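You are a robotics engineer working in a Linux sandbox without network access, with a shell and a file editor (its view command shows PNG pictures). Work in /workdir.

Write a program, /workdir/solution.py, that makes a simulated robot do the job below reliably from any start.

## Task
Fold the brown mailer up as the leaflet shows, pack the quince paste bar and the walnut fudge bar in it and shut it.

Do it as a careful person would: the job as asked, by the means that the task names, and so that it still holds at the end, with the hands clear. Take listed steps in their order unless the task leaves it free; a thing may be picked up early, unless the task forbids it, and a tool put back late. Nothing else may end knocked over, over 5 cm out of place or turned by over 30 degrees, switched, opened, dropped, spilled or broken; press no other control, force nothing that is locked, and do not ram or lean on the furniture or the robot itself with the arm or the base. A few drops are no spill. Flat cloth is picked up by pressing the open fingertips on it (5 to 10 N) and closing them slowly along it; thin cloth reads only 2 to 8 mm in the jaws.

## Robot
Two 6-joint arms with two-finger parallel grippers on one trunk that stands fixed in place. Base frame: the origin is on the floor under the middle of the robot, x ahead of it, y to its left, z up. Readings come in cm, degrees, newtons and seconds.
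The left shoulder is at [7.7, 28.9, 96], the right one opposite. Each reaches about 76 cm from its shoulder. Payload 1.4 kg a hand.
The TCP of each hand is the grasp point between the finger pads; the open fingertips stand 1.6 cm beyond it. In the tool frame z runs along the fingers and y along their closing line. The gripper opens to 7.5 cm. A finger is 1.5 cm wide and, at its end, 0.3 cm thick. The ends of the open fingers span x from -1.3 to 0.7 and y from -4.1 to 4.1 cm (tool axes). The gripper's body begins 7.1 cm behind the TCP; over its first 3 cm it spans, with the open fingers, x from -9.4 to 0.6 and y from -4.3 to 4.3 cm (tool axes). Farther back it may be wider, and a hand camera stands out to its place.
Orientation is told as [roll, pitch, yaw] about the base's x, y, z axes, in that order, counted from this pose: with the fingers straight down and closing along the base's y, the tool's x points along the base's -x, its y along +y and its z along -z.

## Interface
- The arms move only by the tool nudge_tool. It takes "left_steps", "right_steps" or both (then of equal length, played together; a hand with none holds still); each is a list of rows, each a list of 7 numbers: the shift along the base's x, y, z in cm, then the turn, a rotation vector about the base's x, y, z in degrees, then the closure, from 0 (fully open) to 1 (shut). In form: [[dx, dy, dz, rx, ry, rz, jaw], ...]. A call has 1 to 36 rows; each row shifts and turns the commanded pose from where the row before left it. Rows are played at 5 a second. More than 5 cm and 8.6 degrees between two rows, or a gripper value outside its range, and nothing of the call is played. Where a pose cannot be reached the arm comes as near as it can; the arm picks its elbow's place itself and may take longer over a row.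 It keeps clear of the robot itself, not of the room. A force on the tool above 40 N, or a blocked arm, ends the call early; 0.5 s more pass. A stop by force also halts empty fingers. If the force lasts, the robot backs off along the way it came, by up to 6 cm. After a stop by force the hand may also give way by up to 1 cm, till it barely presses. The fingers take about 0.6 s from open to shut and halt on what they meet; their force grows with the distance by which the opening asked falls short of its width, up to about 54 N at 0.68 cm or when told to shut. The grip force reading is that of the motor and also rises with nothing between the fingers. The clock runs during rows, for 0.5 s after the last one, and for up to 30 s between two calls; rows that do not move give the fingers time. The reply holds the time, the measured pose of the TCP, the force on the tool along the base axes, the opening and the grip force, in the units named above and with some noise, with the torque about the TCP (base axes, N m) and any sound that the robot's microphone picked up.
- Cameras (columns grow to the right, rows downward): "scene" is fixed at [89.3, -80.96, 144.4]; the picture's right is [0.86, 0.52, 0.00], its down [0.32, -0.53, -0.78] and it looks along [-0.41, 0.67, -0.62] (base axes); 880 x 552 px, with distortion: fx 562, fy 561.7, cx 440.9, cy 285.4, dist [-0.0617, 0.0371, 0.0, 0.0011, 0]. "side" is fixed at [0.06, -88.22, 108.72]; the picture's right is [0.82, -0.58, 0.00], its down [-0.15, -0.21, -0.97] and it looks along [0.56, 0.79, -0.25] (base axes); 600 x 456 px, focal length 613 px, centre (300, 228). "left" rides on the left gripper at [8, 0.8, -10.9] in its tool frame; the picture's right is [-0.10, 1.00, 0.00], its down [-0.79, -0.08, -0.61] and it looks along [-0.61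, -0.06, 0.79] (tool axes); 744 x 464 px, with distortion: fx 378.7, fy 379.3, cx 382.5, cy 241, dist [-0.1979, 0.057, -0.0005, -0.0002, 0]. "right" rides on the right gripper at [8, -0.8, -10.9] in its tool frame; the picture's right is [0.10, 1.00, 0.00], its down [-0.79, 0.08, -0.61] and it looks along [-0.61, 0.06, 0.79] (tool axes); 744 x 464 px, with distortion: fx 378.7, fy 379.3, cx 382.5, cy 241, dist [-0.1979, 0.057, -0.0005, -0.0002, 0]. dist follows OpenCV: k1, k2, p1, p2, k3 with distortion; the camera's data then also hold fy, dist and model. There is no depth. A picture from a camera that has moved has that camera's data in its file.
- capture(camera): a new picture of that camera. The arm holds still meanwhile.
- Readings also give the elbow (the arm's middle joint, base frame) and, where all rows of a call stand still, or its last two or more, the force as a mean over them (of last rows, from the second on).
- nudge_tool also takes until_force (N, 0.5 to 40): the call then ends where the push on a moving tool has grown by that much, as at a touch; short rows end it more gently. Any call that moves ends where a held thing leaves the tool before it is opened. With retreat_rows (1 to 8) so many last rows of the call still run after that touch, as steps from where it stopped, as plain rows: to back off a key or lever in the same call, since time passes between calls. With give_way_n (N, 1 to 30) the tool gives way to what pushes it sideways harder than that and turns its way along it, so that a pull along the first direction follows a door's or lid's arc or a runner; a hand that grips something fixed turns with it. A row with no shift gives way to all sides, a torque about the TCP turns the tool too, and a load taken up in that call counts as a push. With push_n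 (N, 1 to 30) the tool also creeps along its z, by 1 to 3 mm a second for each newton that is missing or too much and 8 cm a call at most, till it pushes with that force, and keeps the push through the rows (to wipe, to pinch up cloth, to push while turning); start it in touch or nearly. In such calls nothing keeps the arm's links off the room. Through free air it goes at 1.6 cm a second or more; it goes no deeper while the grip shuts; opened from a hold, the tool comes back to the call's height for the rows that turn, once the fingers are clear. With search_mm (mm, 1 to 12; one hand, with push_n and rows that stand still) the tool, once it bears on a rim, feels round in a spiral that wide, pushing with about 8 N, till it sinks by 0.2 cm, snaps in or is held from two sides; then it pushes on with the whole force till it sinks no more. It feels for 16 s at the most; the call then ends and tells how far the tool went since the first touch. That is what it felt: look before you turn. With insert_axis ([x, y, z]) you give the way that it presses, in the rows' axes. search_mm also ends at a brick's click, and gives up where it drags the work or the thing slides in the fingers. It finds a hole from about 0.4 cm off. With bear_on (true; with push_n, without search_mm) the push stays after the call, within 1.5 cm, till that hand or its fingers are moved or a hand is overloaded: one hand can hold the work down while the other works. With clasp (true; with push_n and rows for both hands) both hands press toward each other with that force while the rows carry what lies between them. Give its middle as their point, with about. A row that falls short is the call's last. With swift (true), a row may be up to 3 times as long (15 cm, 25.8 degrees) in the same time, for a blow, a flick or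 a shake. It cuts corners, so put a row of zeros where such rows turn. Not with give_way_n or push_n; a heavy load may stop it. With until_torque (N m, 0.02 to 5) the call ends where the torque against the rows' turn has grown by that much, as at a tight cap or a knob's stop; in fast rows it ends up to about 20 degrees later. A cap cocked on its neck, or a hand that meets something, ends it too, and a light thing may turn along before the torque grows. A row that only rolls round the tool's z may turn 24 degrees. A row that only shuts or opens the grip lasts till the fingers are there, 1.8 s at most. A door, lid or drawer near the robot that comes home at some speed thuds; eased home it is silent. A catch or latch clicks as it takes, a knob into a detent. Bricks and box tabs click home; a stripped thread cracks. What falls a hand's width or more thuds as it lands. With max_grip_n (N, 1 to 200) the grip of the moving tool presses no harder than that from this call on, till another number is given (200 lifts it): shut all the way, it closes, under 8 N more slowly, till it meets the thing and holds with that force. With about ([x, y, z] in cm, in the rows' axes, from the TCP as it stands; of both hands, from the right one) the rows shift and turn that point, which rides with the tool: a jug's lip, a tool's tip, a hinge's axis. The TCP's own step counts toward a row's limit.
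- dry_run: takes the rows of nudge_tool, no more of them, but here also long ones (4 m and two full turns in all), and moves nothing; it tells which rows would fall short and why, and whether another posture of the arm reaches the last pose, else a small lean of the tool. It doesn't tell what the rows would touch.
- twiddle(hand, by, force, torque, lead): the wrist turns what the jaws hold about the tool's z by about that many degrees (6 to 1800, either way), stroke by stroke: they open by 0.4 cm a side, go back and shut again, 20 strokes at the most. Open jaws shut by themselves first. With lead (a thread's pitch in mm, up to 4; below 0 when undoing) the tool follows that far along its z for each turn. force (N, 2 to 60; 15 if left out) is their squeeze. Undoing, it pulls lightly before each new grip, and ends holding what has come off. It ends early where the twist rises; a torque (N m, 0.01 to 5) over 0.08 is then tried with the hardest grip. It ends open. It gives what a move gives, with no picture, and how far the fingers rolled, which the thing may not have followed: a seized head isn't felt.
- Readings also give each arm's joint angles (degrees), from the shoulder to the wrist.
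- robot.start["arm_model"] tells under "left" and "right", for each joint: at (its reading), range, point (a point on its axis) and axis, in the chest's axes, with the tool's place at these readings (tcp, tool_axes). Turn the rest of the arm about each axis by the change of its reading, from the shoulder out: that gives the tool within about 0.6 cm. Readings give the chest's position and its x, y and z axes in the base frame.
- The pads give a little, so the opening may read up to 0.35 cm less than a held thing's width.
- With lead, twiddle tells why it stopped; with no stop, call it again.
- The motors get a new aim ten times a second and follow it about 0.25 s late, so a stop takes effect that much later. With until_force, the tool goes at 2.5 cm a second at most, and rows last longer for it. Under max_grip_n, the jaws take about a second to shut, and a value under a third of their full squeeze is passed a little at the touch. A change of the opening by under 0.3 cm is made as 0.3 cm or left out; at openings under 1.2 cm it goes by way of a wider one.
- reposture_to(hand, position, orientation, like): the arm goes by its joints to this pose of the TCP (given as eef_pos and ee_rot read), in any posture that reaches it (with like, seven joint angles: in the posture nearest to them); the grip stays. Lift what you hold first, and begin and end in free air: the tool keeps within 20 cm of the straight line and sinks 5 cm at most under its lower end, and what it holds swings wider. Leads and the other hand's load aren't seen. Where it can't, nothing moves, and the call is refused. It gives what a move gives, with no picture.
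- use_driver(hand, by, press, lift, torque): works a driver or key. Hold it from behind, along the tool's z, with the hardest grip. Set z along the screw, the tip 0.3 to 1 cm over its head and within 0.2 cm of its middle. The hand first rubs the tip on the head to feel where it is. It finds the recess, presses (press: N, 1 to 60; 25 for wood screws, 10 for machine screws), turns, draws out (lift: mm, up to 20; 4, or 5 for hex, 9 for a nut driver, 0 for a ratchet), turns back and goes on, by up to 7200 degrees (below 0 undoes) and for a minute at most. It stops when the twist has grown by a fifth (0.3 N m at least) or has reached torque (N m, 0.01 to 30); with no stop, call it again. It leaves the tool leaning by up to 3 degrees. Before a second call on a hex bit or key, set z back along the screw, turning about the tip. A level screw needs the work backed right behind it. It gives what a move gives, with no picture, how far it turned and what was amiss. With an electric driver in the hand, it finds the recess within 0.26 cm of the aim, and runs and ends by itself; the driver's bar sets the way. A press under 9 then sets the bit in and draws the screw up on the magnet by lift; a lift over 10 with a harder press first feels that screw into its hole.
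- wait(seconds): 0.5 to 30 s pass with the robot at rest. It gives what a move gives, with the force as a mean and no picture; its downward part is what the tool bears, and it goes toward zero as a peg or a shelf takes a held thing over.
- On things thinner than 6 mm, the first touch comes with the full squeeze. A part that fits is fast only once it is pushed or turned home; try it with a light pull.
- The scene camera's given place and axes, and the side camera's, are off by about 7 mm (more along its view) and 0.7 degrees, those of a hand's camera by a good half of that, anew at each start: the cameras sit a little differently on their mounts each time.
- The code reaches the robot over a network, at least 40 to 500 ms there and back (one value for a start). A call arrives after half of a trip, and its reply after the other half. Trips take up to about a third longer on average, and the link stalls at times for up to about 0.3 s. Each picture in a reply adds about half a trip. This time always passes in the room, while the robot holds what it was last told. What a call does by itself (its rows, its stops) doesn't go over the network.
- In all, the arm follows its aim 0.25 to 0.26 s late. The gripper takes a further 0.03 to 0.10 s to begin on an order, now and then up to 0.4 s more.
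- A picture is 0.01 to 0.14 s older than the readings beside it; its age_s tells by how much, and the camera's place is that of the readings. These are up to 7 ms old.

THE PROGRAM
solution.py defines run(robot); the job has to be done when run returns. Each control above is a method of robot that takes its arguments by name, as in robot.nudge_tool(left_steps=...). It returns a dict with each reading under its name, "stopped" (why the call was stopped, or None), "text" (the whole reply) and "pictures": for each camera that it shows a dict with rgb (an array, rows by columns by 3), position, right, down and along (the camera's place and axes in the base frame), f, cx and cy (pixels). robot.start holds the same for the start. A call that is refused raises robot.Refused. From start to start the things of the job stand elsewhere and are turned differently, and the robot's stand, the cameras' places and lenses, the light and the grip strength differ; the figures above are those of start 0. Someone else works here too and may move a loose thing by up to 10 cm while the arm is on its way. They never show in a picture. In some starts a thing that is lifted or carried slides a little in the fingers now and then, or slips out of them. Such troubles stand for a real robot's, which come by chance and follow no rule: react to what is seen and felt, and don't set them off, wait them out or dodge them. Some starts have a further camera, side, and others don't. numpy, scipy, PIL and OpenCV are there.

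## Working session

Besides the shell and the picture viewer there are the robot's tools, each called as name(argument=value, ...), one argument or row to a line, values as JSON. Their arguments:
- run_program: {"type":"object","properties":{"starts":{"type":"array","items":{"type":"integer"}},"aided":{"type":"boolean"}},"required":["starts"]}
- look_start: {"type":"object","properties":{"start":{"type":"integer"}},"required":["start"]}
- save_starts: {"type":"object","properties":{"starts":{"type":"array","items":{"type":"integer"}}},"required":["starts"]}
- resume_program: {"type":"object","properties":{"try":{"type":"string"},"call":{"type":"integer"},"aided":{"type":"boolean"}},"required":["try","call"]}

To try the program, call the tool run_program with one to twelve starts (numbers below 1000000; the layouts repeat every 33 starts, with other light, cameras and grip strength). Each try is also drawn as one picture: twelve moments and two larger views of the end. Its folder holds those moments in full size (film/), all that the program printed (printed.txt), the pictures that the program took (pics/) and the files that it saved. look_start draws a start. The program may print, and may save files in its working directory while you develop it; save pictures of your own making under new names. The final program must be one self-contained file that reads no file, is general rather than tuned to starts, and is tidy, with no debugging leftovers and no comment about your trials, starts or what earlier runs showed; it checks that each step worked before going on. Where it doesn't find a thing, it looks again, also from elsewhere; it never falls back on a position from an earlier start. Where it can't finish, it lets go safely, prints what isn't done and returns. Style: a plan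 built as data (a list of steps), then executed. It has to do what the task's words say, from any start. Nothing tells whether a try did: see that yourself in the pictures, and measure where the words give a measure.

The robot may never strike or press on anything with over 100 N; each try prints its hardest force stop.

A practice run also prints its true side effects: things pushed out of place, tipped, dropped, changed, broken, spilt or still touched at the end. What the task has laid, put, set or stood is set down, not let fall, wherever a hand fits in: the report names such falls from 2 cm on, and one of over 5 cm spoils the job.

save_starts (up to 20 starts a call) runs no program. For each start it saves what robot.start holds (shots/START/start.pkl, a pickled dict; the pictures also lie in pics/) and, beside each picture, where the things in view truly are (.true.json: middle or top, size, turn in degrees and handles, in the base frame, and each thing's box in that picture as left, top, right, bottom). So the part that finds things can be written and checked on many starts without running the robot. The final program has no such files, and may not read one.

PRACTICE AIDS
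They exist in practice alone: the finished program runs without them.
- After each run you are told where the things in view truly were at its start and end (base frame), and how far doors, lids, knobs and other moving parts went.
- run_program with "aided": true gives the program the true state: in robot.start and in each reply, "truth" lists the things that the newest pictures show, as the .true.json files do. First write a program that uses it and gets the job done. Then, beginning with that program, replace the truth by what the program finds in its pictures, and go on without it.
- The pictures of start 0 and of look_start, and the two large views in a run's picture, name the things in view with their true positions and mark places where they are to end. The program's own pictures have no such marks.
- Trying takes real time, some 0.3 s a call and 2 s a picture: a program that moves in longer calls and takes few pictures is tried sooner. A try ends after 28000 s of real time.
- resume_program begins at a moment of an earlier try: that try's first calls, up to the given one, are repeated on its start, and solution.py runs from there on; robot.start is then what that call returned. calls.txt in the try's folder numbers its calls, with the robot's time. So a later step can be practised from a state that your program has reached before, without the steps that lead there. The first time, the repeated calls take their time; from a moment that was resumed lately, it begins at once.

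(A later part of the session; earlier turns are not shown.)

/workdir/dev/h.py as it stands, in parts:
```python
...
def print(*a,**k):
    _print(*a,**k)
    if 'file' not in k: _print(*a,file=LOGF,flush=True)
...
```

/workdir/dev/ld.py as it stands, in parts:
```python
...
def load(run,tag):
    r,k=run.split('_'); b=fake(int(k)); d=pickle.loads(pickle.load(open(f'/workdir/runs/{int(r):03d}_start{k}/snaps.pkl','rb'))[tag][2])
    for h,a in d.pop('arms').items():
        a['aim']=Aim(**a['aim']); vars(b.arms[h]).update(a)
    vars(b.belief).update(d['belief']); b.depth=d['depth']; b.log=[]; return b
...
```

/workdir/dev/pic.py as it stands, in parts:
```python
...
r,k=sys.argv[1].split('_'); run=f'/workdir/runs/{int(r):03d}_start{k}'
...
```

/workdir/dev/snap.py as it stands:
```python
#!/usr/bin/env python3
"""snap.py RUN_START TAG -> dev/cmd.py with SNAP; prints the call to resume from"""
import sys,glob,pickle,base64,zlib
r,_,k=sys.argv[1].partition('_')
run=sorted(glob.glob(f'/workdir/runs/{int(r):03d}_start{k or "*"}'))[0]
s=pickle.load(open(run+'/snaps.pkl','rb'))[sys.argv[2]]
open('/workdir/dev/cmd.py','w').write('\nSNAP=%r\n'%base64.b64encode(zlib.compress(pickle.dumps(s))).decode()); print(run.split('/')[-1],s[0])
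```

```bash
cd /workdir && cat src/60_skills.py
```

```text
# ---------------------------------------------------------------- handling the card

FIN = vec(-1.8, 0, 0.45)        # a point on the sloping edge of the fingers, on the side away from the camera
# Pairs of places on the blank's rim between which two fingertips can hold it, in both orders and on both halves:
# for each place u, v and the bearing from which it is open.
NOOKS = [[(s * u, v, 90 - s * (90 - way)) for u, v, way in pair[::order]] for s, order, pair in product(
    (1, -1), (1, -1), ([(14.7, 6.3, 45), (-14.7, -6.3, 225)], [(10.2, 12.2, 20), (-10.2, 12.2, 160)],
                       [(10.2, 12.2, 20), (-14.7, -6.3, 225)], [(8.6, 22.6, 35), (-14.7, -6.3, 225)],
                       [(0, 28.4, 90), (0, -11.6, -90)]))]
EAR_FOLDED = 70
AHEAD = vec(1, 0, 0)
FACING = vec(41, 0, -90)        # the mailer's place once its front and back wall stand: lid away from the robot


def hand_toward(direction):
    return "left" if direction[1] > 0 else "right"


def homeward(body, hand, point):
    return unit(level(body.arms[hand].points[0] - point))


def ease_off(body, shifts):
    """Take the push off hands where they have got to, and draw them away."""
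    routes = {}
    for hand, shift in shifts.items():
        arm = body.arms[hand]
        here = replace(arm.aim, point=arm.tip(arm.aim.at))
        routes[hand] = [here.moved(0.1 * unit(shift)), here.moved(shift)]
    body.move(routes)


def crosswise(body):
    """Where the flat blank is to lie: with its lid to the left or to the right, whichever is nearer."""
    yaw = 180 * round(body.belief.place[2] / 180)
    return vec(body.depth, -9 * cos(yaw), yaw)


def slide_routes(place, motion, nooks, lean):
    """The aims of two fingertips that stand on the table and carry the flat blank along between two of its nooks."""
    floors = [panel_poses(place + motion * share, [])["floor"] for share in np.linspace(0, 1, 7)]
    points = np.array([carry(floor, [(u, v, 0) for u, v, _ in nooks]) for floor in floors])
    routes = {}
    for hand, nook, own, other in zip(HANDS, nooks, points.swapaxes(0, 1), points.swapaxes(0, 1)[::-1]):
        inwards, ways, out = unit(other - own), unit(np.gradient(own, axis=0)), bearing(place[2] + nook[2])
        backs = np.cross(UP, inwards) * SIDE[hand]
        tools = [leaning(np.interp(point[0], (28, 56), (3, lean)), back, back) for point, back in zip(own, backs)]
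        if own[:, 0].min() < 28:        # the camera is turned aside, where it has no room toward the robot
            tools = [leaning(30, bearing(-90 * SIDE[hand]), bearing(-90 * SIDE[hand]))] * len(own)
        aims = [Aim(point + 0.2 * inward + 0.7 * abs(tool[2, 0]) * UP, tool, 1, 4.5 * inward + 2 * way - 3 * UP)
                for point, tool, inward, way in zip(own, tools, inwards, ways)]
        routes[hand] = [aims[0].moved(2 * out + 7 * UP), aims[0].moved(2 * out + 0.7 * UP),
                        aims[0].moved(2 * out, -3 * UP), aims[0].moved(0, -4 * out - 3 * UP)] + aims
    return routes


def slide_blank(body):
    """Take the flat blank between two fingertips, and slide and turn it as far toward its place as they reach."""
    place = body.belief.place.copy()
    gap = crosswise(body) - place

    def skew(routes):
        """How far the fingertips stand behind one another, at the worst; too near the robot counts as well."""
        left, right = (np.array([aim.point for aim in routes[hand]]) for hand in HANDS)
        return np.degrees(np.arccos(unit(left - right)[:, 1].min())) + 8 * max(0, near - np.r_[left, right][:, 0].min())

    for near, share, lean in product((29, 24), (1, 0.8, 0.6, 0.4, 0.2), (15, 30)):
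        choices = sorted((slide_routes(place, gap * share, nooks, lean) for nooks in NOOKS), key=skew)
        routes = next((routes for routes in choices if skew(routes) < 48 and body.reaches(routes)), None)
        if routes:
            break
    else:
        raise Trouble("the mailer is out of reach")
    body.travel({hand: route[0] for hand, route in routes.items()})
    if body.look() > 1:
        raise Trouble("the mailer has been moved")
    body.move({hand: route[1] for hand, route in routes.items()}, pace=2.5)
    body.move({hand: route[2:4] for hand, route in routes.items()}, pace=0.6, rest=1)
    body.trace({hand: route[4:] for hand, route in routes.items()}, pace=1, most=(0.6, 0.6, 0.3))
    ease_off(body, {hand: 6 * UP - level(route[-1].force) / 4 for hand, route in routes.items()})
    body.belief.state[Belief.PLACE] += gap * share
    body.belief.loosen(1.5, 5)


def hold_down(body, hand, point, tool, press=18):
    down = Aim(point, tool, 1)
    body.move({hand: [withdrawn(down, 7), withdrawn(down, 0.7)]}, pace=3)
    body.move({hand: down.moved(0, -press * UP)}, pace=0.6)


def against_holder(body, hand, aims, **options):
    """Take one hand through its aims while the other holds the mailer down and takes up half the sideways push."""
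    hold = body.arms[OTHER[hand]].aim
    body.move({hand: aims, OTHER[hand]: [hold.moved(0, hold.force * UP - level(aim.force) / 2) for aim in aims]},
              **options)


def spot(name, reach, along, depth=0.0):
    """A point of the flat blank: from a panel's hinge outward, along the hinge, and below the panel's middle."""
    panel = PANELS[name]
    return panel.pivot + panel.out * reach + panel.axis * along - UP * depth


def springback(name, angle):
    """The moment with which a crease resists being folded slowly."""
    return PANELS[name].stiffness * min(angle, 0.35 * angle + 12)


def edge_tool(out, lean, dip=0, yaw=0):
    """A tool whose jaws close across an edge: it dips on its camera's side, leans outward and swings that side out."""
    camera = np.cross(out, UP) * -np.sign(out[1])
    return turn(np.cross(camera, out) * yaw) @ turn(np.cross(UP, out) * lean) @ leaning(dip, camera, camera)


def meet_edge(body, hand, push):
    """Set a fingertip on the table beside a flat panel and slide it up to the edge that it is to push on."""
    out = -unit(level(push.force))
    body.travel({hand: push.moved(1.5 * out + 7 * UP)})
    body.move({hand: push.moved(1.2 * out + 0.7 * UP)}, pace=3)
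    route = [push.moved(1.2 * out, -2 * UP), push.moved(0, -2 * UP - 5 * out),
             push.moved(0, level(push.force) - 2 * UP)]
    against_holder(body, hand, route, pace=0.5)


def wedge_up(body, hand, name, u, opening=3.4):
    """Get a finger under a flat panel and raise it till its crease has given.

    The fingertip rocks on the table while its high corner presses on the panel's edge and takes that along.
    Then the finger leans back, so that its low corner goes into the gap.
    """
    panel, jaw = PANELS[name], closure(opening)
    out, edge = body.way(*panel.out), vec(u, 0, 0) + panel.out * (panel.hinge + panel.reach)

    def rocking(lean, dip, yaw, push):
        tool = edge_tool(out, lean, dip, yaw)
        height = abs(tool[2]) @ (1.3, 0.3, 0)
        return Aim(body.at(*edge) + height * UP, tool, jaw, -2 * UP - push * out, pad(tool, out, opening) - (0.7, 0, 0))

    def lifting(angle):
        tool, push = edge_tool(out, 45), 0.5 + 2 * springback(name, min(angle, 15)) / panel.reach
        point = carry(body.panel(name, {name: angle}), edge)
        return Aim(point, tool, jaw, push * (UP - out), pad(tool, out, opening) - (0, 0, 1.3))

    meet_edge(body, hand, rocking(10, 0, 14, 8))
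    poses = [(10, 0, 14, 8), (10, 24, 14, 8), (28, 24, 4, 8), (45, 18, 0, 4)]
    against_holder(body, hand, [rocking(*now) for pair in zip(poses, poses[1:]) for now in np.linspace(*pair, 12)[1:]])
    against_holder(body, hand, [lifting(angle) for angle in range(11, 47, 7)], pace=0.25, rest=8)
    free = lifting(24)
    against_holder(body, hand, [free.moved(0), free.moved(3 * out), free.moved(6 * out + 5 * UP)], pace=1.5)
    body.belief.guess(name, 18, 8)


def pry_flap(body, hand, opening=3.4):
    """Press a finger against a side flap's edge and raise it by friction, till the inner wall's crease has given."""
    arm, name, out = body.arms[hand], f"{hand} inner wall", body.way(SIDE[hand], 0, 0)

    def prying(curl, push):
        place, tool = body.panel(name, flap(hand, 0, curl)), edge_tool(out, 15 - curl / 2)
        force = place[:3, :3] @ (-SIDE[hand] * push, 0, 1 + min(curl, 26) / 20)
        return Aim(carry(place, (SIDE[hand] * 22, 0, 0.1)), tool, closure(opening), force, pad(tool, out, opening))

    def overshoot(aim):
        return (aim.point - arm.tip(aim.at)) @ out

    for _ in range(2):      # once more, if the finger slips off early
        meet_edge(body, hand, prying(0, 8))
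        start, lift = overshoot(prying(0, 8)), 0
        for curl in np.linspace(0, 44, 7):
            goal = prying(curl, np.interp(curl, (30, 44), (8, 6.5)))
            against_holder(body, hand, [goal.moved(lift * UP, goal.force)], pace=0.15, rest=12 * (curl == 44))
            if overshoot(goal) > start + 0.8:
                break
            lift = np.clip(lift + 0.5 * (goal.point - arm.tip(goal.at))[2], -1, 1.2)
        here = replace(arm.aim, point=arm.tip(arm.aim.at))
        against_holder(body, hand, [here.moved(shift) for shift in (0.5 * out, 2 * out, 4.5 * out + 6 * UP)], pace=1.5)
        if curl == 44:
            break
    for crease in hangs_on(name)[:2]:
        body.belief.guess(crease, 11, 6)


def open_gap(body, creases, least, action):
    """Work on a flat panel till it stays far enough off the table for a fingertip to go under it."""
    for _ in range(3):
        if sum(map(body.belief.angle, creases)) < least:
            action()
            body.look()
    if sum(map(body.belief.angle, creases)) < 0.75 * least:
        raise Trouble(f"the {creases[-1]} does not come off the table")


def pressing(body, name, angles, point, tool, extra=0.0):
    """The aim at which a shut fingertip holds a panel, and the creases that it hangs on, at these angles."""
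    place = body.panel(name, angles)
    force = springback(name, angles[name]) / ((point - PANELS[name].pivot) @ PANELS[name].out) + extra
    return Aim(carry(place, point), tool, 1, place[:3, 2] * force)


def near_side(body):
    """The sign of u on the robot's side, when the mailer lies crosswise."""
    return -np.sign(body.way(1, 0, 0)[0])


def wall_aims(body, name, angles, reach=4.6, **options):
    """The aims at which a fingertip holds the front or the back wall at these angles."""
    panel = PANELS[name]
    point = spot(name, reach, 3 * near_side(body) * panel.axis[0], 0.4)
    tool = leaning(55, body.way(*panel.out), -AHEAD)
    return [pressing(body, name, {name: angle}, point, tool, **options) for angle in angles]


def slip_under(body, hand, name, u, depth):
    """Slide a shut fingertip along the table under the raised edge of a panel."""
    panel = PANELS[name]
    out = body.way(*panel.out)
    low = Aim(body.at(u, 0, 0.3) + out * (panel.hinge + panel.reach), leaning(55, out, -AHEAD), 1)
    body.move({hand: [low.moved(2 * out + 2 * UP), low.moved(1.5 * out, -1.5 * UP)]}, pace=1.5)
    body.trace({hand: [low.moved(-share * depth * out, -3 * out) for share in (0.3, 0.7, 1)]})


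def overfold_wall(body, hand, name, angles):
    """Push a wall past upright and hold it there till its crease has given."""
    body.belief.guess(name, 68, 10)
    body.trace({hand: wall_aims(body, name, (*angles, 120, 120))})
    body.wait(3)
    body.move({hand: [aim.moved(0) for aim in wall_aims(body, name, (80, 50))]})


def raise_front_wall(body):
    body.belief.settle()
    back, u = body.way(0, 1, 0), 3 * near_side(body)
    hand, tool = hand_toward(-back), leaning(25, back, -AHEAD)
    body.travel({OTHER[hand]: Aim(body.at(u, 5, 10), tool, 1)})
    hold_down(body, OTHER[hand], body.at(u, 1, BOARD), tool)
    open_gap(body, ["front wall"], 9, partial(wedge_up, body, hand, "front wall", u))
    slip_under(body, hand, "front wall", u, 1.8)
    overfold_wall(body, hand, "front wall", (25, 45, 65, 85, 105))
    ease_off(body, {hand: -6 * back + 5 * UP, OTHER[hand]: 3 * back + 9 * UP})


def raise_back_wall(body):
    """Lift the lid by its tuck flap till the back wall stays off the table, then get behind that wall and raise it."""
    back, u = body.way(0, 1, 0), 3 * near_side(body)
    hand, holding, tool = hand_toward(back), leaning(32, -back, -AHEAD), leaning(55, back, -AHEAD)
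    holder = OTHER[hand]

    def around(radius, angle):
        return Aim(body.at(u, 5.65 + radius * cos(angle), radius * sin(angle)), tool, 1)

    body.travel({holder: Aim(body.at(0, -6, 13), holding, 1),
                 hand: Aim(body.at(0, 32, 12), leaning(15, back, -AHEAD), 0.55)})
    lying = body.belief.angle("back wall") < 20
    if lying and body.belief.angle("tuck flap") < 9:
        body.move({holder: Aim(body.at(0, 10, 9), holding, 1)}, pace=3)
        hold_down(body, holder, body.at(u, 16.5, BOARD), holding)
        open_gap(body, ["tuck flap"], 9, partial(wedge_up, body, hand, "tuck flap", u))
        ease_off(body, {holder: 8 * UP})
    hold_down(body, holder, body.at(u, 0, BOARD), holding)
    body.belief.guess("back wall", 45, 20)
    if lying:
        radius = np.interp(body.belief.angle("tuck flap"), (20, 55), (19.7, 16.8))
        slip_under(body, hand, "tuck flap", u, 22.7 - radius)
        body.move({hand: [around(radius - angle / 90, angle) for angle in range(10, 101, 15)]}, pace=1.2, rest=8)
        body.move({hand: [around(20, 80), around(24, 55)]}, pace=2.5)
    body.move({hand: [around(25, 30), around(17, 11)]}, pace=2.5)
    body.trace({hand: [around(9, 19)]})
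    overfold_wall(body, hand, "back wall", (40, 55, 70, 85, 105))
    ease_off(body, {hand: 5 * back + 1 * UP, holder: -3 * back + 9 * UP})
    body.move({hand: body.arms[hand].aim.moved(14 * back + 5 * UP)}, pace=3)
    body.belief.guess("lid", 0, 5)


def squeeze_walls(body, angle=148):
    """Fold the front and the back wall toward each other, so far that they spring back to upright."""
    walls = {hand_toward(body.way(*PANELS[name].out)): name for name in ("front wall", "back wall")}
    outs = {hand: body.way(*PANELS[name].out) for hand, name in walls.items()}
    firsts = {hand: wall_aims(body, name, [body.belief.angle(name)], 5.3)[0] for hand, name in walls.items()}
    body.travel({hand: aim.moved((17 if walls[hand] == "back wall" else 8) * outs[hand] + 6 * UP)
                 for hand, aim in firsts.items()})
    body.move({hand: [aim.moved(4 * outs[hand]), aim.moved(outs[hand])] for hand, aim in firsts.items()})
    routes = {}
    for hand, name in walls.items():
        routes[hand] = [aim.moved(0, level(aim.force) * 0.3 - UP) for aim in wall_aims(body, name, (80, 95), 4.9)]
        routes[hand] += [aim.moved(0, aim.force * 0.7) for aim in wall_aims(body, name, (108, 120), 4.9)]
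        routes[hand] += wall_aims(body, name, [131], 4.9)
        routes[hand] += wall_aims(body, name, [141], 4.9, extra=6) + wall_aims(body, name, [angle] * 3, 4.9, extra=13)
    body.trace(routes, rest=2, leeway=1.8)
    body.wait(4)
    body.move({hand: [aim.moved(0, aim.force * share)
< truncated lines 292-440 >
... UP)})
    body.move({hand: low.moved(2.5 * out + UP)}, pace=1.5)
    body.move({hand: [low.moved(2 * out), low.moved(-0.8 * out), aims[0]]}, pace=0.5)
    if (arm.tip(arm.aim.at) - arm.aim.point) @ out > 0.8:
        for name in creases[1:]:
            body.belief.guess(name, 0, 1)
        raise Trouble(f"the fingertip does not get under the {hand} side flap")
    for name, angle, spread in zip(creases, (52, 50, 12), (8, 3, 15)):      # where it springs to, should it slip
        body.belief.guess(name, angle, spread)
    body.trace({hand: aims}, most=(2, 2, 1.5))
    if (arm.tip(arm.aim.at) - aims[-1].point) @ out > 0.9:
        raise Trouble(f"the {hand} side flap does not roll over")
    leave_floor(body, OTHER[hand])
    body.trace({hand: roll_aims(body, hand, [(90, *step, 0, None) for step in ((135, 3), (149, 4), (156, 5.2))])})


def across_wall(body, hand, height, opening, push=0):
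    """The aim at which the outer finger lies against a side wall and the other is inside the box."""
    middle = min(9, 9.6 - opening / 2)
    return Aim(body.at(SIDE[hand] * middle, -1, height), astride(body, hand, 0), closure(opening), -push * UP)


def close_wall(body, hand):
    """Squeeze a rolled flap low down, till its tabs have slid over the floor to their slots."""
    arm, out = body.arms[hand], body.way(SIDE[hand], 0, 0)
    body.move({hand: across_wall(body, hand, 1.3, arm.opening + 0.2)})
    body.move({hand: across_wall(body, hand, 1.3, 0.6)}, pace=0.4, rest=4, max_grip_n=200)
    if arm.opening > 1:
        body.set_jaws(hand, 0.1)
    if not 0.7 < arm.opening < 1.25:
        raise Trouble(f"the {hand} side wall does not close")
    body.belief.state[Belief.PLACE] += out * (out @ (arm.tip() - arm.aim.point))
    for name, angle in zip(flap(hand, 0, 0), (89.6, 75, 104)):
        body.belief.guess(name, angle, 3)


def stroke_wall(body, hand):
    """Stroke a doubled wall down till its tabs click. The grip is sought at which the pads just slide."""
    arm, opening = body.arms[hand], 0.8
    for _ in range(5):
        body.set_jaws(hand, 1.7)
        if body.heard("click"):
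            break
        body.move({hand: across_wall(body, hand, 2.9, 1.7)}, rest=1)
        body.set_jaws(hand, opening)
        for push in (14, 18, 22, 25):
            body.move({hand: across_wall(body, hand, 2.9, opening, push)}, rest=3)
            slid = arm.tip()[2] < TABLE + 1.7
            if slid or body.heard("click"):
                break
        body.move({hand: replace(arm.aim, point=arm.tip()).moved(0)})
        opening += -0.04 if slid else 0.03
    body.move({hand: replace(across_wall(body, hand, 2.5, 0), jaw=0.3 if body.heard("click") else 0)}, rest=2)
    body.move({hand: withdrawn(arm.aim, 10)})


def press_wall(body, hand):
    """Lay the fingers' sloping edges on a double wall and press its tabs home."""
    out = body.way(SIDE[hand], 0, 0)
    top = Aim(body.at(SIDE[hand] * 8.8, -0.6, 6.4), leaning(38, out, -out), 0.45, at=FIN)
    body.travel({hand: top.moved(3 * UP + out)})
    body.move({hand: [top.moved(0.5 * UP), top.moved(0, -18 * UP)]}, pace=1, rest=8)
    body.move({hand: [top, top.moved(5 * UP + 4 * out)]})


def fold_side(body, hand):
    """Fold a side flap over its ears into a double wall."""
    belief, creases = body.belief, list(flap(hand, 0, 0))

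    def doubled():
        outer, top, inner = map(belief.angle, creases)
        return outer > 82 and top + inner > 160

    if doubled():
        body.travel({hand: across_wall(body, hand, 11, 4.4).moved(body.way(SIDE[hand] * 0.8, -4, 0))})
        body.move({hand: across_wall(body, hand, 1.3, 4.4).moved(body.way(SIDE[hand] * 0.8, 0, 0))})
    else:
        hold_floor(body, OTHER[hand])
        leaning_out = min(belief.angle("front wall"), belief.angle("back wall")) < 82
        if f"{OTHER[hand]} lock" not in body.done and (belief.angle(creases[0]) < 20 or leaning_out):
            straighten_walls(body, hand)
        open_gap(body, creases[1:], 5, partial(pry_flap, body, hand))
        roll_flap(body, hand)
    close_wall(body, hand)
    stroke_wall(body, hand)
    if not body.heard("click"):
        stand_back(body)
    if doubled():
        press_wall(body, hand)
    belief.loosen(1, 4)
    if body.heard("click"):
        body.sounds.clear()
        body.done.add(f"{hand} lock")
        for name in (*creases, f"{hand} front ear", f"{hand} back ear"):
            belief.fix(name, 89.5)
        for name in ("front wall", "back wall"):
            belief.guess(name, 87, 2.5)
```

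```bash
cd /workdir && cat dev/go.sh; cat dev/x.py; cat dev/pic.py | head -50; ls runs 2>/dev/null | tail -5; ls
```

```text
#!/bin/bash
# go.sh [RUN TAG] : build the shadow version of solution.py (dev/x.py is appended)
cd /workdir
if [ -z "$1" ]; then echo > dev/cmd.py; else python3 dev/snap.py $1 $2 || exit; fi
touch dev/x.py; dev/mk.sh src/*.py dev/h.py dev/cmd.py dev/x.py

#!/usr/bin/env python3
"""pic.py RUN_START pattern[,pattern] [cols] [width] -> view/s.jpg (patterns: names in pics/ or film/)"""
import sys,glob,cv2,numpy as np,os
r,k=sys.argv[1].split('_'); run=f'/workdir/runs/{int(r):03d}_start{k}'
fs=[f for p in sys.argv[2].split(',') for f in sorted(glob.glob(f'{run}/pics/{p}*.png') if not p.startswith('f') else glob.glob(f'{run}/film/{p[1:]}*.png'))]
cols=int(sys.argv[3]) if len(sys.argv)>3 else 2; W=int(sys.argv[4]) if len(sys.argv)>4 else 700; H=int(W*.627); ims=[]
for f in fs:
    im=cv2.imread(f); s=min(W/im.shape[1],H/im.shape[0]); im=cv2.resize(im,None,fx=s,fy=s,interpolation=cv2.INTER_AREA)[:H,:W]
    c=np.zeros((H,W,3),np.uint8); c[:im.shape[0],:im.shape[1]]=im; cv2.putText(c,os.path.basename(f)[:-4],(5,18),0,.55,(0,255,0),2); ims.append(c)
while len(ims)%cols: ims.append(ims[0]*0)
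cv2.imwrite('/workdir/view/s.jpg',np.vstack([np.hstack(ims[i:i+cols]) for i in range(0,len(ims),cols)]),[1,88]); print(len(fs))
084_start146
084_start147
084_start151
084_start160
084_start163
__pycache__
dev
pics
runs
shots
solution.py
src
start0
view
```

```bash
cd /workdir && cat dev/h.py; cat dev/lg.sh; grep -n "tuck_in" runs/084_start160/log.txt | head -20 | cut -c1-330
```

```text
import pickle, base64, zlib, time, traceback
np.set_printoptions(precision=1, suppress=True, linewidth=200)
SHORT={'brown mailer ':'','left ':'L','right ':'R','front ':'f','back ':'b','inner wall':'in','outer wall':'out','wall top':'top','lid wing':'wing','tuck flap':'tuck'}
def short(k):
    for a,b in SHORT.items(): k=k.replace(a,b)
    return k
BARS={b.name:b for b in (QUINCE,FUDGE)}
LOGF=open('log.txt','w')
def log(*a): print(*a,file=LOGF,flush=True)
_print=print
def print(*a,**k):
    _print(*a,**k)
    if 'file' not in k: _print(*a,file=LOGF,flush=True)
def arm_data(a): return {q:(dict(vars(w)) if q=='aim' else w) for q,w in vars(a).items()}
class Spy:
    """wraps the robot: keeps truth and call count; the program itself never sees the truth"""
    def __init__(s,robot):
        s.robot=robot; s.start=robot.start; s.Refused=robot.Refused; s.T={}; s.n=0; s.r=robot.start; s.take(robot.start)
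        s.snaps={}; s.pics=[]; s.last={}; s.tag=''; s.npic=0; s.fits=[]
    def take(s,r):
        s.seen=[]
        for t in r.get('truth') or []:
            o=s.T.get(t['name']); s.T[t['name']]=t; s.seen.append(t['name'])
            if o and t['name'] in BARS and np.linalg.norm(np.subtract(o['centre'],t['centre']))>.4: log('   ',t['name'],np.round(t['centre'],1),'y%.0f t%.0f'%(t['yaw'],t.get('tilt',0)))
        if 'time' in r and 'left_eef_pos' in r: s.r=r
    def __getattr__(s,name):
        def f(**kw):
            r=getattr(s.robot,name)(**kw); s.n+=1; s.take(r)
            extra={k:v for k,v in r.items() if not k.startswith(('left_','right_','chest','left joints','right joints')) and k not in('stopped','text','time','truth','pictures','stops so far','taken')}
            if extra or r.get('stopped'): log('  EXTRA',s.n,name,extra,r.get('stopped'))
            return r
        return f
    def angle(s,c): return s.T.get('brown mailer '+c.replace('wing','lid wing'),{'now':np.nan})['now']
    def place(s):
        m=s.T.get('brown mailer',{'centre':[0,0,0],'yaw':0}); return np.r_[m['centre'][:2],m['yaw']]
    def M(s):
        m=s.T.get('brown mailer')
        return 'M(%.1f,%.1f,%.1f y%.0f t%.0f)'%(*m['centre'],m['yaw'],m['tilt']) if m else ''
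    def changed(s):
        o=[]
        for c in CREASES:
            v=s.angle(c)
            if abs(v-s.last.get(c,0))>=1.5: o.append('%s=%.0f'%(short(c),v)); s.last[c]=v
        m=s.T.get('brown mailer')
        if m:
            p=np.r_[m['centre'],m['yaw']/5,m['tilt']/5]
            if abs(p-s.last.get('M',0)).max()>.25: o.append(s.M()); s.last['M']=p
        return ' '.join(o)
    def errors(s,B,lim=3):
        e=B.place-s.place(); e[2]=wrap(e[2])
        return 'err(%.1f %.1f %.1f) '%tuple(e)+' '.join('%s=%.0f/%.0f'%(short(c),B.angle(c),s.angle(c)) for c in CREASES if abs(B.angle(c)-s.angle(c))>lim)
    def mark(s,b,tag):
        d={k:v for k,v in vars(b).items() if k not in('robot','arms','belief','pictures','bars','done') and not callable(v)}
        d['arms']={h:arm_data(a) for h,a in b.arms.items()}
        d['belief']={k:v for k,v in vars(b.belief).items() if k!='arms'}
        d['bars']={k.name:v for k,v in b.bars.items()}; d['done']={getattr(k,'name',k) for k in b.done}
        s.tag=tag; s.snaps[tag]=(s.n,tag,pickle.dumps(d)); pickle.dump(s.snaps,open('snaps.pkl','wb'))
def restore(b,blob):
    d=pickle.loads(blob)
    for h,a in d.pop('arms').items():
        a['aim']=Aim(**a['aim']); vars(b.arms[h]).update(a)
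    bd=d.pop('belief'); vars(b.belief).update(bd)
    if 'loose' not in bd and b.belief.jitter>1: b.belief.loose=[c for c in CREASES if 'top' not in c]
    b.bars={BARS[k]:v for k,v in d.pop('bars').items()}; b.done={BARS.get(k,k) for k in d.pop('done')}; vars(b).update(d)
S=None
def wrapped(cls,name):
    def deco(f):
        old=getattr(cls,name); setattr(cls,name,lambda *a,**k:f(old,*a,**k))
    return deco
WANT=[]
@wrapped(Body,'trace')
def _(old,b,routes,*a,**k):
    WANT[:]=[dict(zip(routes,x)) for x in zip(*routes.values())]
    try: return old(b,routes,*a,**k)
    finally: WANT.clear()
@wrapped(Body,'move')
def _(old,b,routes,*a,**k):
    try: return old(b,routes,*a,**k)
    finally:
        o=[]; W=WANT.pop(0) if WANT else None
        for h in routes:
            A=b.arms[h]; p=b.local(A.tip(A.aim.at)); e=p-b.local((W[h] if W else A.aim).point); F=turn(-UP*b.belief.place[2])@A.force
            o.append('%s(%.1f %.1f %.1f)'%(h[0],*p)+('e(%.1f %.1f %.1f)'%tuple(e) if np.linalg.norm(e)>.5 else '')+('F(%.0f %.0f %.0f)'%tuple(F) if np.linalg.norm(F)>5 else '')+('w%.2f g%.0f'%(A.opening,S.r[h+'_grasp_force']) if A.jaw>.85 and A.opening>.15 and S.r[h+'_grasp_force']>2 else ''))
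        who=[f.name for f in traceback.extract_stack() if f.name not in('_','<lambda>','move','trace','travel','against_holder')][-1]
        log(' ',S.n,who,' '.join(o),S.changed())
@wrapped(Body,'picture')
def _(old,b,camera):
    reply=b.robot.capture(camera=camera); shot=reply['pictures'][camera]; b.sounds.append(reply.get('heard',''))
    P=Picture(camera,shot,b.belief); P.number=len(S.pics)
    S.pics.append(dict(call=S.n,tag=S.tag,camera=camera,shot={k:v for k,v in shot.items() if k!='rgb'},arms={h:arm_data(a) for h,a in b.arms.items()},
                       state=b.belief.state.copy(),truth=dict(S.T),seen=list(S.seen)))
    return P
TALLY=[0,0]
@wrapped(Belief,'fit')
def _(old,B,pictures):
    r=old(B,pictures); TALLY[:]=r[2:]; return r
@wrapped(Belief,'learn')
def _(old,B,pictures,*a,**k):
    rec=dict(tag=S.tag,pics=[p.number for p in pictures],belief={k:(v.copy() if hasattr(v,'copy') else v) for k,v in vars(B).items() if k!='arms'},a=a,k=k)
    ok=old(B,pictures,*a,**k); rec['after']=B.state.copy(); S.fits.append(rec)
    seen,met=TALLY
    log(' look#%d'%(len(S.fits)-1),S.n,''.join(p.camera[0] for p in pictures),ok,'%d/%d'%(met,seen),S.errors(B),'|',S.changed())
    return ok
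@wrapped(Bar,'find')
def _(old,bar,pictures,*a,**k):
    place=old(bar,pictures,*a,**k); t=S.T.get(bar.name)
    e=None if place is None or not t else np.r_[place[:2]-t['centre'][:2],wrap(2*(place[2]-t['yaw']))/2]
    log(' bar',bar.name[:6],[p.number for p in pictures],place,'err',e)
    return place
def dump(): pickle.dump((S.pics,S.fits),open('looks.pkl','wb'))
def shadow(number,step):
    count=[0]
    def action(b):
        count[0]+=1; S.mark(b,'%d.%d'%(number,count[0])); dump()
        log('== %s %s call %d t%.0f'%(S.tag,step.goal,S.n,S.r['time']),S.M(),S.errors(b.belief))
        if STOP and number>=STOP[0]: raise KeyboardInterrupt
        return step.action(b)
    return replace(step,action=action)
STOP=[]
real_run=run
def boot(robot):
    global S
    S=Spy(robot); b=Body(S); first=0
    if 'SNAP' in globals():
        S.n,tag,blob=pickle.loads(zlib.decompress(base64.b64decode(SNAP))); restore(b,blob); first=int(tag.split('.')[0])
        b.pictures=[b.picture(c) for c in ('scene',)+HANDS]
    return b,first
def run(robot):
    global Body
    b,first=boot(robot); PLAN[:]=[shadow(i,st) for i,st in enumerate(PLAN)][first:]
    kind=Body; Body=lambda r:b; t0=time.process_time()
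    try: EXP(b) if 'EXP' in globals() else real_run(S)
    except KeyboardInterrupt: pass
    except Exception: print(traceback.format_exc()[-900:])
    finally: Body=kind; dump()
    print('END',S.tag,'call',S.n,'t%.0f'%S.r['time'],'cpu%.0f'%(time.process_time()-t0),'pics',len(S.pics),S.M(),S.errors(b.belief))
    print('tries',' '.join(k for k in S.snaps if not k.endswith('.1')))
def side_state(b,hand,t=''):
    o,tp,i=(S.angle(f'{hand} {n}') for n in ('outer wall','wall top','inner wall')); A=b.arms[hand]
    u=9.32+6.1*cos(o)+.68*cos(o+tp)+6.17*cos(o+tp+i); z=.15+6.1*sin(o)+.68*sin(o+tp)+6.17*sin(o+tp+i)
    print(t,'w%.2f g%.1f'%(A.opening,S.r[hand+'_grasp_force']),b.local(A.tip()),'Fz%.0f'%A.force[2],'%.1f %.1f %.1f tab %.2f %.2f'%(o,tp,i,u,z),
          'walls %.1f %.1f ears %.1f %.1f'%tuple(S.angle(n) for n in ('front wall','back wall',hand+' front ear',hand+' back ear')),S.M()[-14:],''.join(b.sounds))
#!/bin/bash
# lg.sh RUN_START FROM TO [exclude regex]
r=${1%_*}; k=${1#*_}; f=$(printf "/workdir/runs/%03d_start%s/log.txt" $r $k)
sed -n "/^== $2/,/^== $3/p" $f | grep -a -v -E "${4:-stand_back|let_go}" | sed 's/-0\.0\b/0/g; s/ 0\.0\b/ 0/g; s/(0\.0\b/(0/g; s/,74\.[12] /,/; s/ t0)/)/; s/ True / /; s/  */ /g' | cut -c1-${C:-170}
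465:  499 tuck_in l(-1.2 -0.8 23.0) 
466:  500 tuck_in l(0.1 0.1 19.2) 
467:  501 tuck_in l(0.2 -2.3 17.1) r(-1.0 7.2 4.0) lid=25 tuck=55
468:  502 tuck_in l(0.2 -4.2 15.0) r(-1.1 6.7 3.5)e(0.1 -0.1 -0.5) lid=36 tuck=62
469:  503 tuck_in l(0.2 -5.5 13.0) r(-1.1 6.6 3.8) lid=46 tuck=68
470:  504 tuck_in l(0.1 -5.6 12.1) r(-1.3 6.5 4.1) lid=49 tuck=74
473:  505 tuck_in l(-0.3 -4.7 10.6)e(-0.3 0.4 -0.2) r(-1.3 6.6 4.4) lid=56 tuck=84 M(40.3,-0.2,74.1 y-97 t0)
474:  506 tuck_in l(-0.3 -4.0 10.0)e(-0.3 0.6 -0.0)F(-0 -4 3) r(-1.2 6.8 4.4) tuck=96 M(40.6,-0.3,74.1 y-98 t0)
475:  507 tuck_in l(-0.2 -3.8 9.7)e(-0.2 0.6 -0.0) r(-1.3 6.8 4.3) lid=58 tuck=100
476:  508 tuck_in l(-0.2 -3.8 9.6)e(-0.2 0.8 0.9) r(-1.3 6.8 4.2) 
477:  509 tuck_in l(0.2 -4.2 8.8)e(0.2 0.8 1.2) r(-1.3 6.8 4.1) lid=60
478:  510 tuck_in l(0.5 -4.1 8.6)e(0.5 1.1 2.0)F(-3 -4 7) r(-1.2 6.8 3.9) fwall=91 tuck=105
479:  511 tuck_in l(0.7 -4.1 8.5)e(0.7 1.0 2.0) r(-1.2 6.8 3.9) 
480:  512 tuck_in l(0.1 -2.2 9.2) r(-1.1 8.1 4.2) fwall=89 lid=74 tuck=68
481:  513 tuck_in l(-0.1 -2.7 7.3)e(-0.1 0.0 1.1)F(-3 -5 18) fwall=91 lid=86 tuck=52 Lwing=89
490:  525 tuck_in l(-1.1 -7.8 16.1) 
491:  526 tuck_in l(-0.2 -7.1 12.1)e(-0.2 -0.4 -0.5) 
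492:  527 tuck_in l(0.0 -2.7 16.9) r(-1.2 7.2 4.1) 
493:  528 tuck_in l(0.1 -4.7 14.4) r(-1.3 6.8 3.8) 
494:  529 tuck_in l(-0.1 -5.5 12.6) r(-1.2 6.6 3.8) 
```

```bash
cd /workdir && ls runs/084_start160/film runs/084_start160 | head -40; ls runs/084_start160/pics | tail -22; sed -n 500,520p runs/084_start160/calls.txt | cut -c1-250
```

```text
runs/084_start160:
calls.txt
film
film.png
log.txt
looks.pkl
pics
printed.txt
snaps.pkl
solution.py

runs/084_start160/film:
00_0s.png
01_64s.png
02_124s.png
03_214s.png
04_364s.png
05_480s.png
06_605s.png
07_743s.png
08_888s.png
09_964s.png
10_1061s.png
11_1116s.png
568_left.json
568_left.png
569_right.json
569_right.png
587_scene.json
587_scene.png
588_left.json
588_left.png
589_right.json
589_right.png
593_scene.json
593_scene.png
594_left.json
594_left.png
595_right.json
595_right.png
613_scene.json
613_scene.png
614_left.json
614_left.png
615_right.json
615_right.png
500 968.2 s nudge_tool
501 970.8 s nudge_tool
502 973.2 s nudge_tool
503 975.2 s nudge_tool
504 976.8 s nudge_tool
505 978.3 s nudge_tool
506 979.7 s nudge_tool
507 980.8 s nudge_tool
508 982.4 s nudge_tool
509 984.4 s nudge_tool
510 986.3 s nudge_tool
511 987.9 s nudge_tool
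512 991.5 s nudge_tool
513 998.9 s nudge_tool
514 1001.1 s nudge_tool
515 1006.9 s nudge_tool
516 1006.9 s capture
517 1007.0 s capture
518 1007.1 s capture
519 1013.4 s nudge_tool
520 1015.8 s nudge_tool
```

```bash
cd /workdir && python3 dev/pic.py 84_160 f09,f10,568_,569_,567_,587_ 2 700; python3 - <<'E'
import pickle,numpy as np
pics,fits=pickle.load(open('/workdir/runs/084_start160/looks.pkl','rb'))
for p in pics:
    if p['tag'].startswith('18') and p['camera']=='scene':
        T=p['truth']; print(p['tag'],p['call'],{k.replace('brown mailer ',''):v.get('now') for k,v in T.items() if 'now' in v and ('wall' in k or 'lid' in k or 'tuck' in k)})
E
```

```text
6
18.1 496 {'left outer wall': 89.6, 'left wall top': 93.0, 'front wall': 89.5, 'left inner wall': 86.4, 'right wall top': 92.8, 'right outer wall': 89.6, 'right inner wall': 86.5, 'back wall': 90.9, 'right lid wing': 88.6, 'left lid wing': 87.3, 'lid': 15.0, 'tuck flap': 50.3}
18.1 516 {'left outer wall': 89.6, 'left wall top': 92.9, 'front wall': 91.0, 'left inner wall': 86.4, 'right wall top': 92.8, 'right outer wall': 89.6, 'right inner wall': 86.5, 'back wall': 91.2, 'right lid wing': 88.7, 'left lid wing': 88.1, 'lid': 52.8, 'tuck flap': 60.5}
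18.2 522 {'left outer wall': 89.6, 'left wall top': 92.9, 'front wall': 91.0, 'left inner wall': 86.4, 'right wall top': 92.8, 'right outer wall': 89.6, 'right inner wall': 86.5, 'back wall': 91.2, 'right lid wing': 88.7, 'left lid wing': 88.1, 'lid': 52.8, 'tuck flap': 60.5}
18.2 542 {'left outer wall': 89.6, 'left wall top': 92.9, 'front wall': 91.0, 'left inner wall': 86.4, 'right wall top': 92.8, 'right outer wall': 89.6, 'right inner wall': 86.5, 'back wall': 91.2, 'right lid wing': 88.7, 'left lid wing': 88.1, 'lid': 53.9, 'tuck flap': 59.9}
18.3 548 {'left outer wall': 89.6, 'left wall top': 92.9, 'front wall': 91.0, 'left inner wall': 86.4, 'right wall top': 92.8, 'right outer wall': 89.6, 'right inner wall': 86.5, 'back wall': 91.2, 'right lid wing': 88.7, 'left lid wing': 88.1, 'lid': 53.8, 'tuck flap': 59.9}
18.3 568 {'left outer wall': 89.6, 'left wall top': 92.9, 'front wall': 91.0, 'left inner wall': 86.4, 'right wall top': 92.8, 'right outer wall': 89.6, 'right inner wall': 86.6, 'back wall': 91.2, 'right lid wing': 88.7, 'left lid wing': 88.1, 'lid': 53.8, 'tuck flap': 60.6}
```

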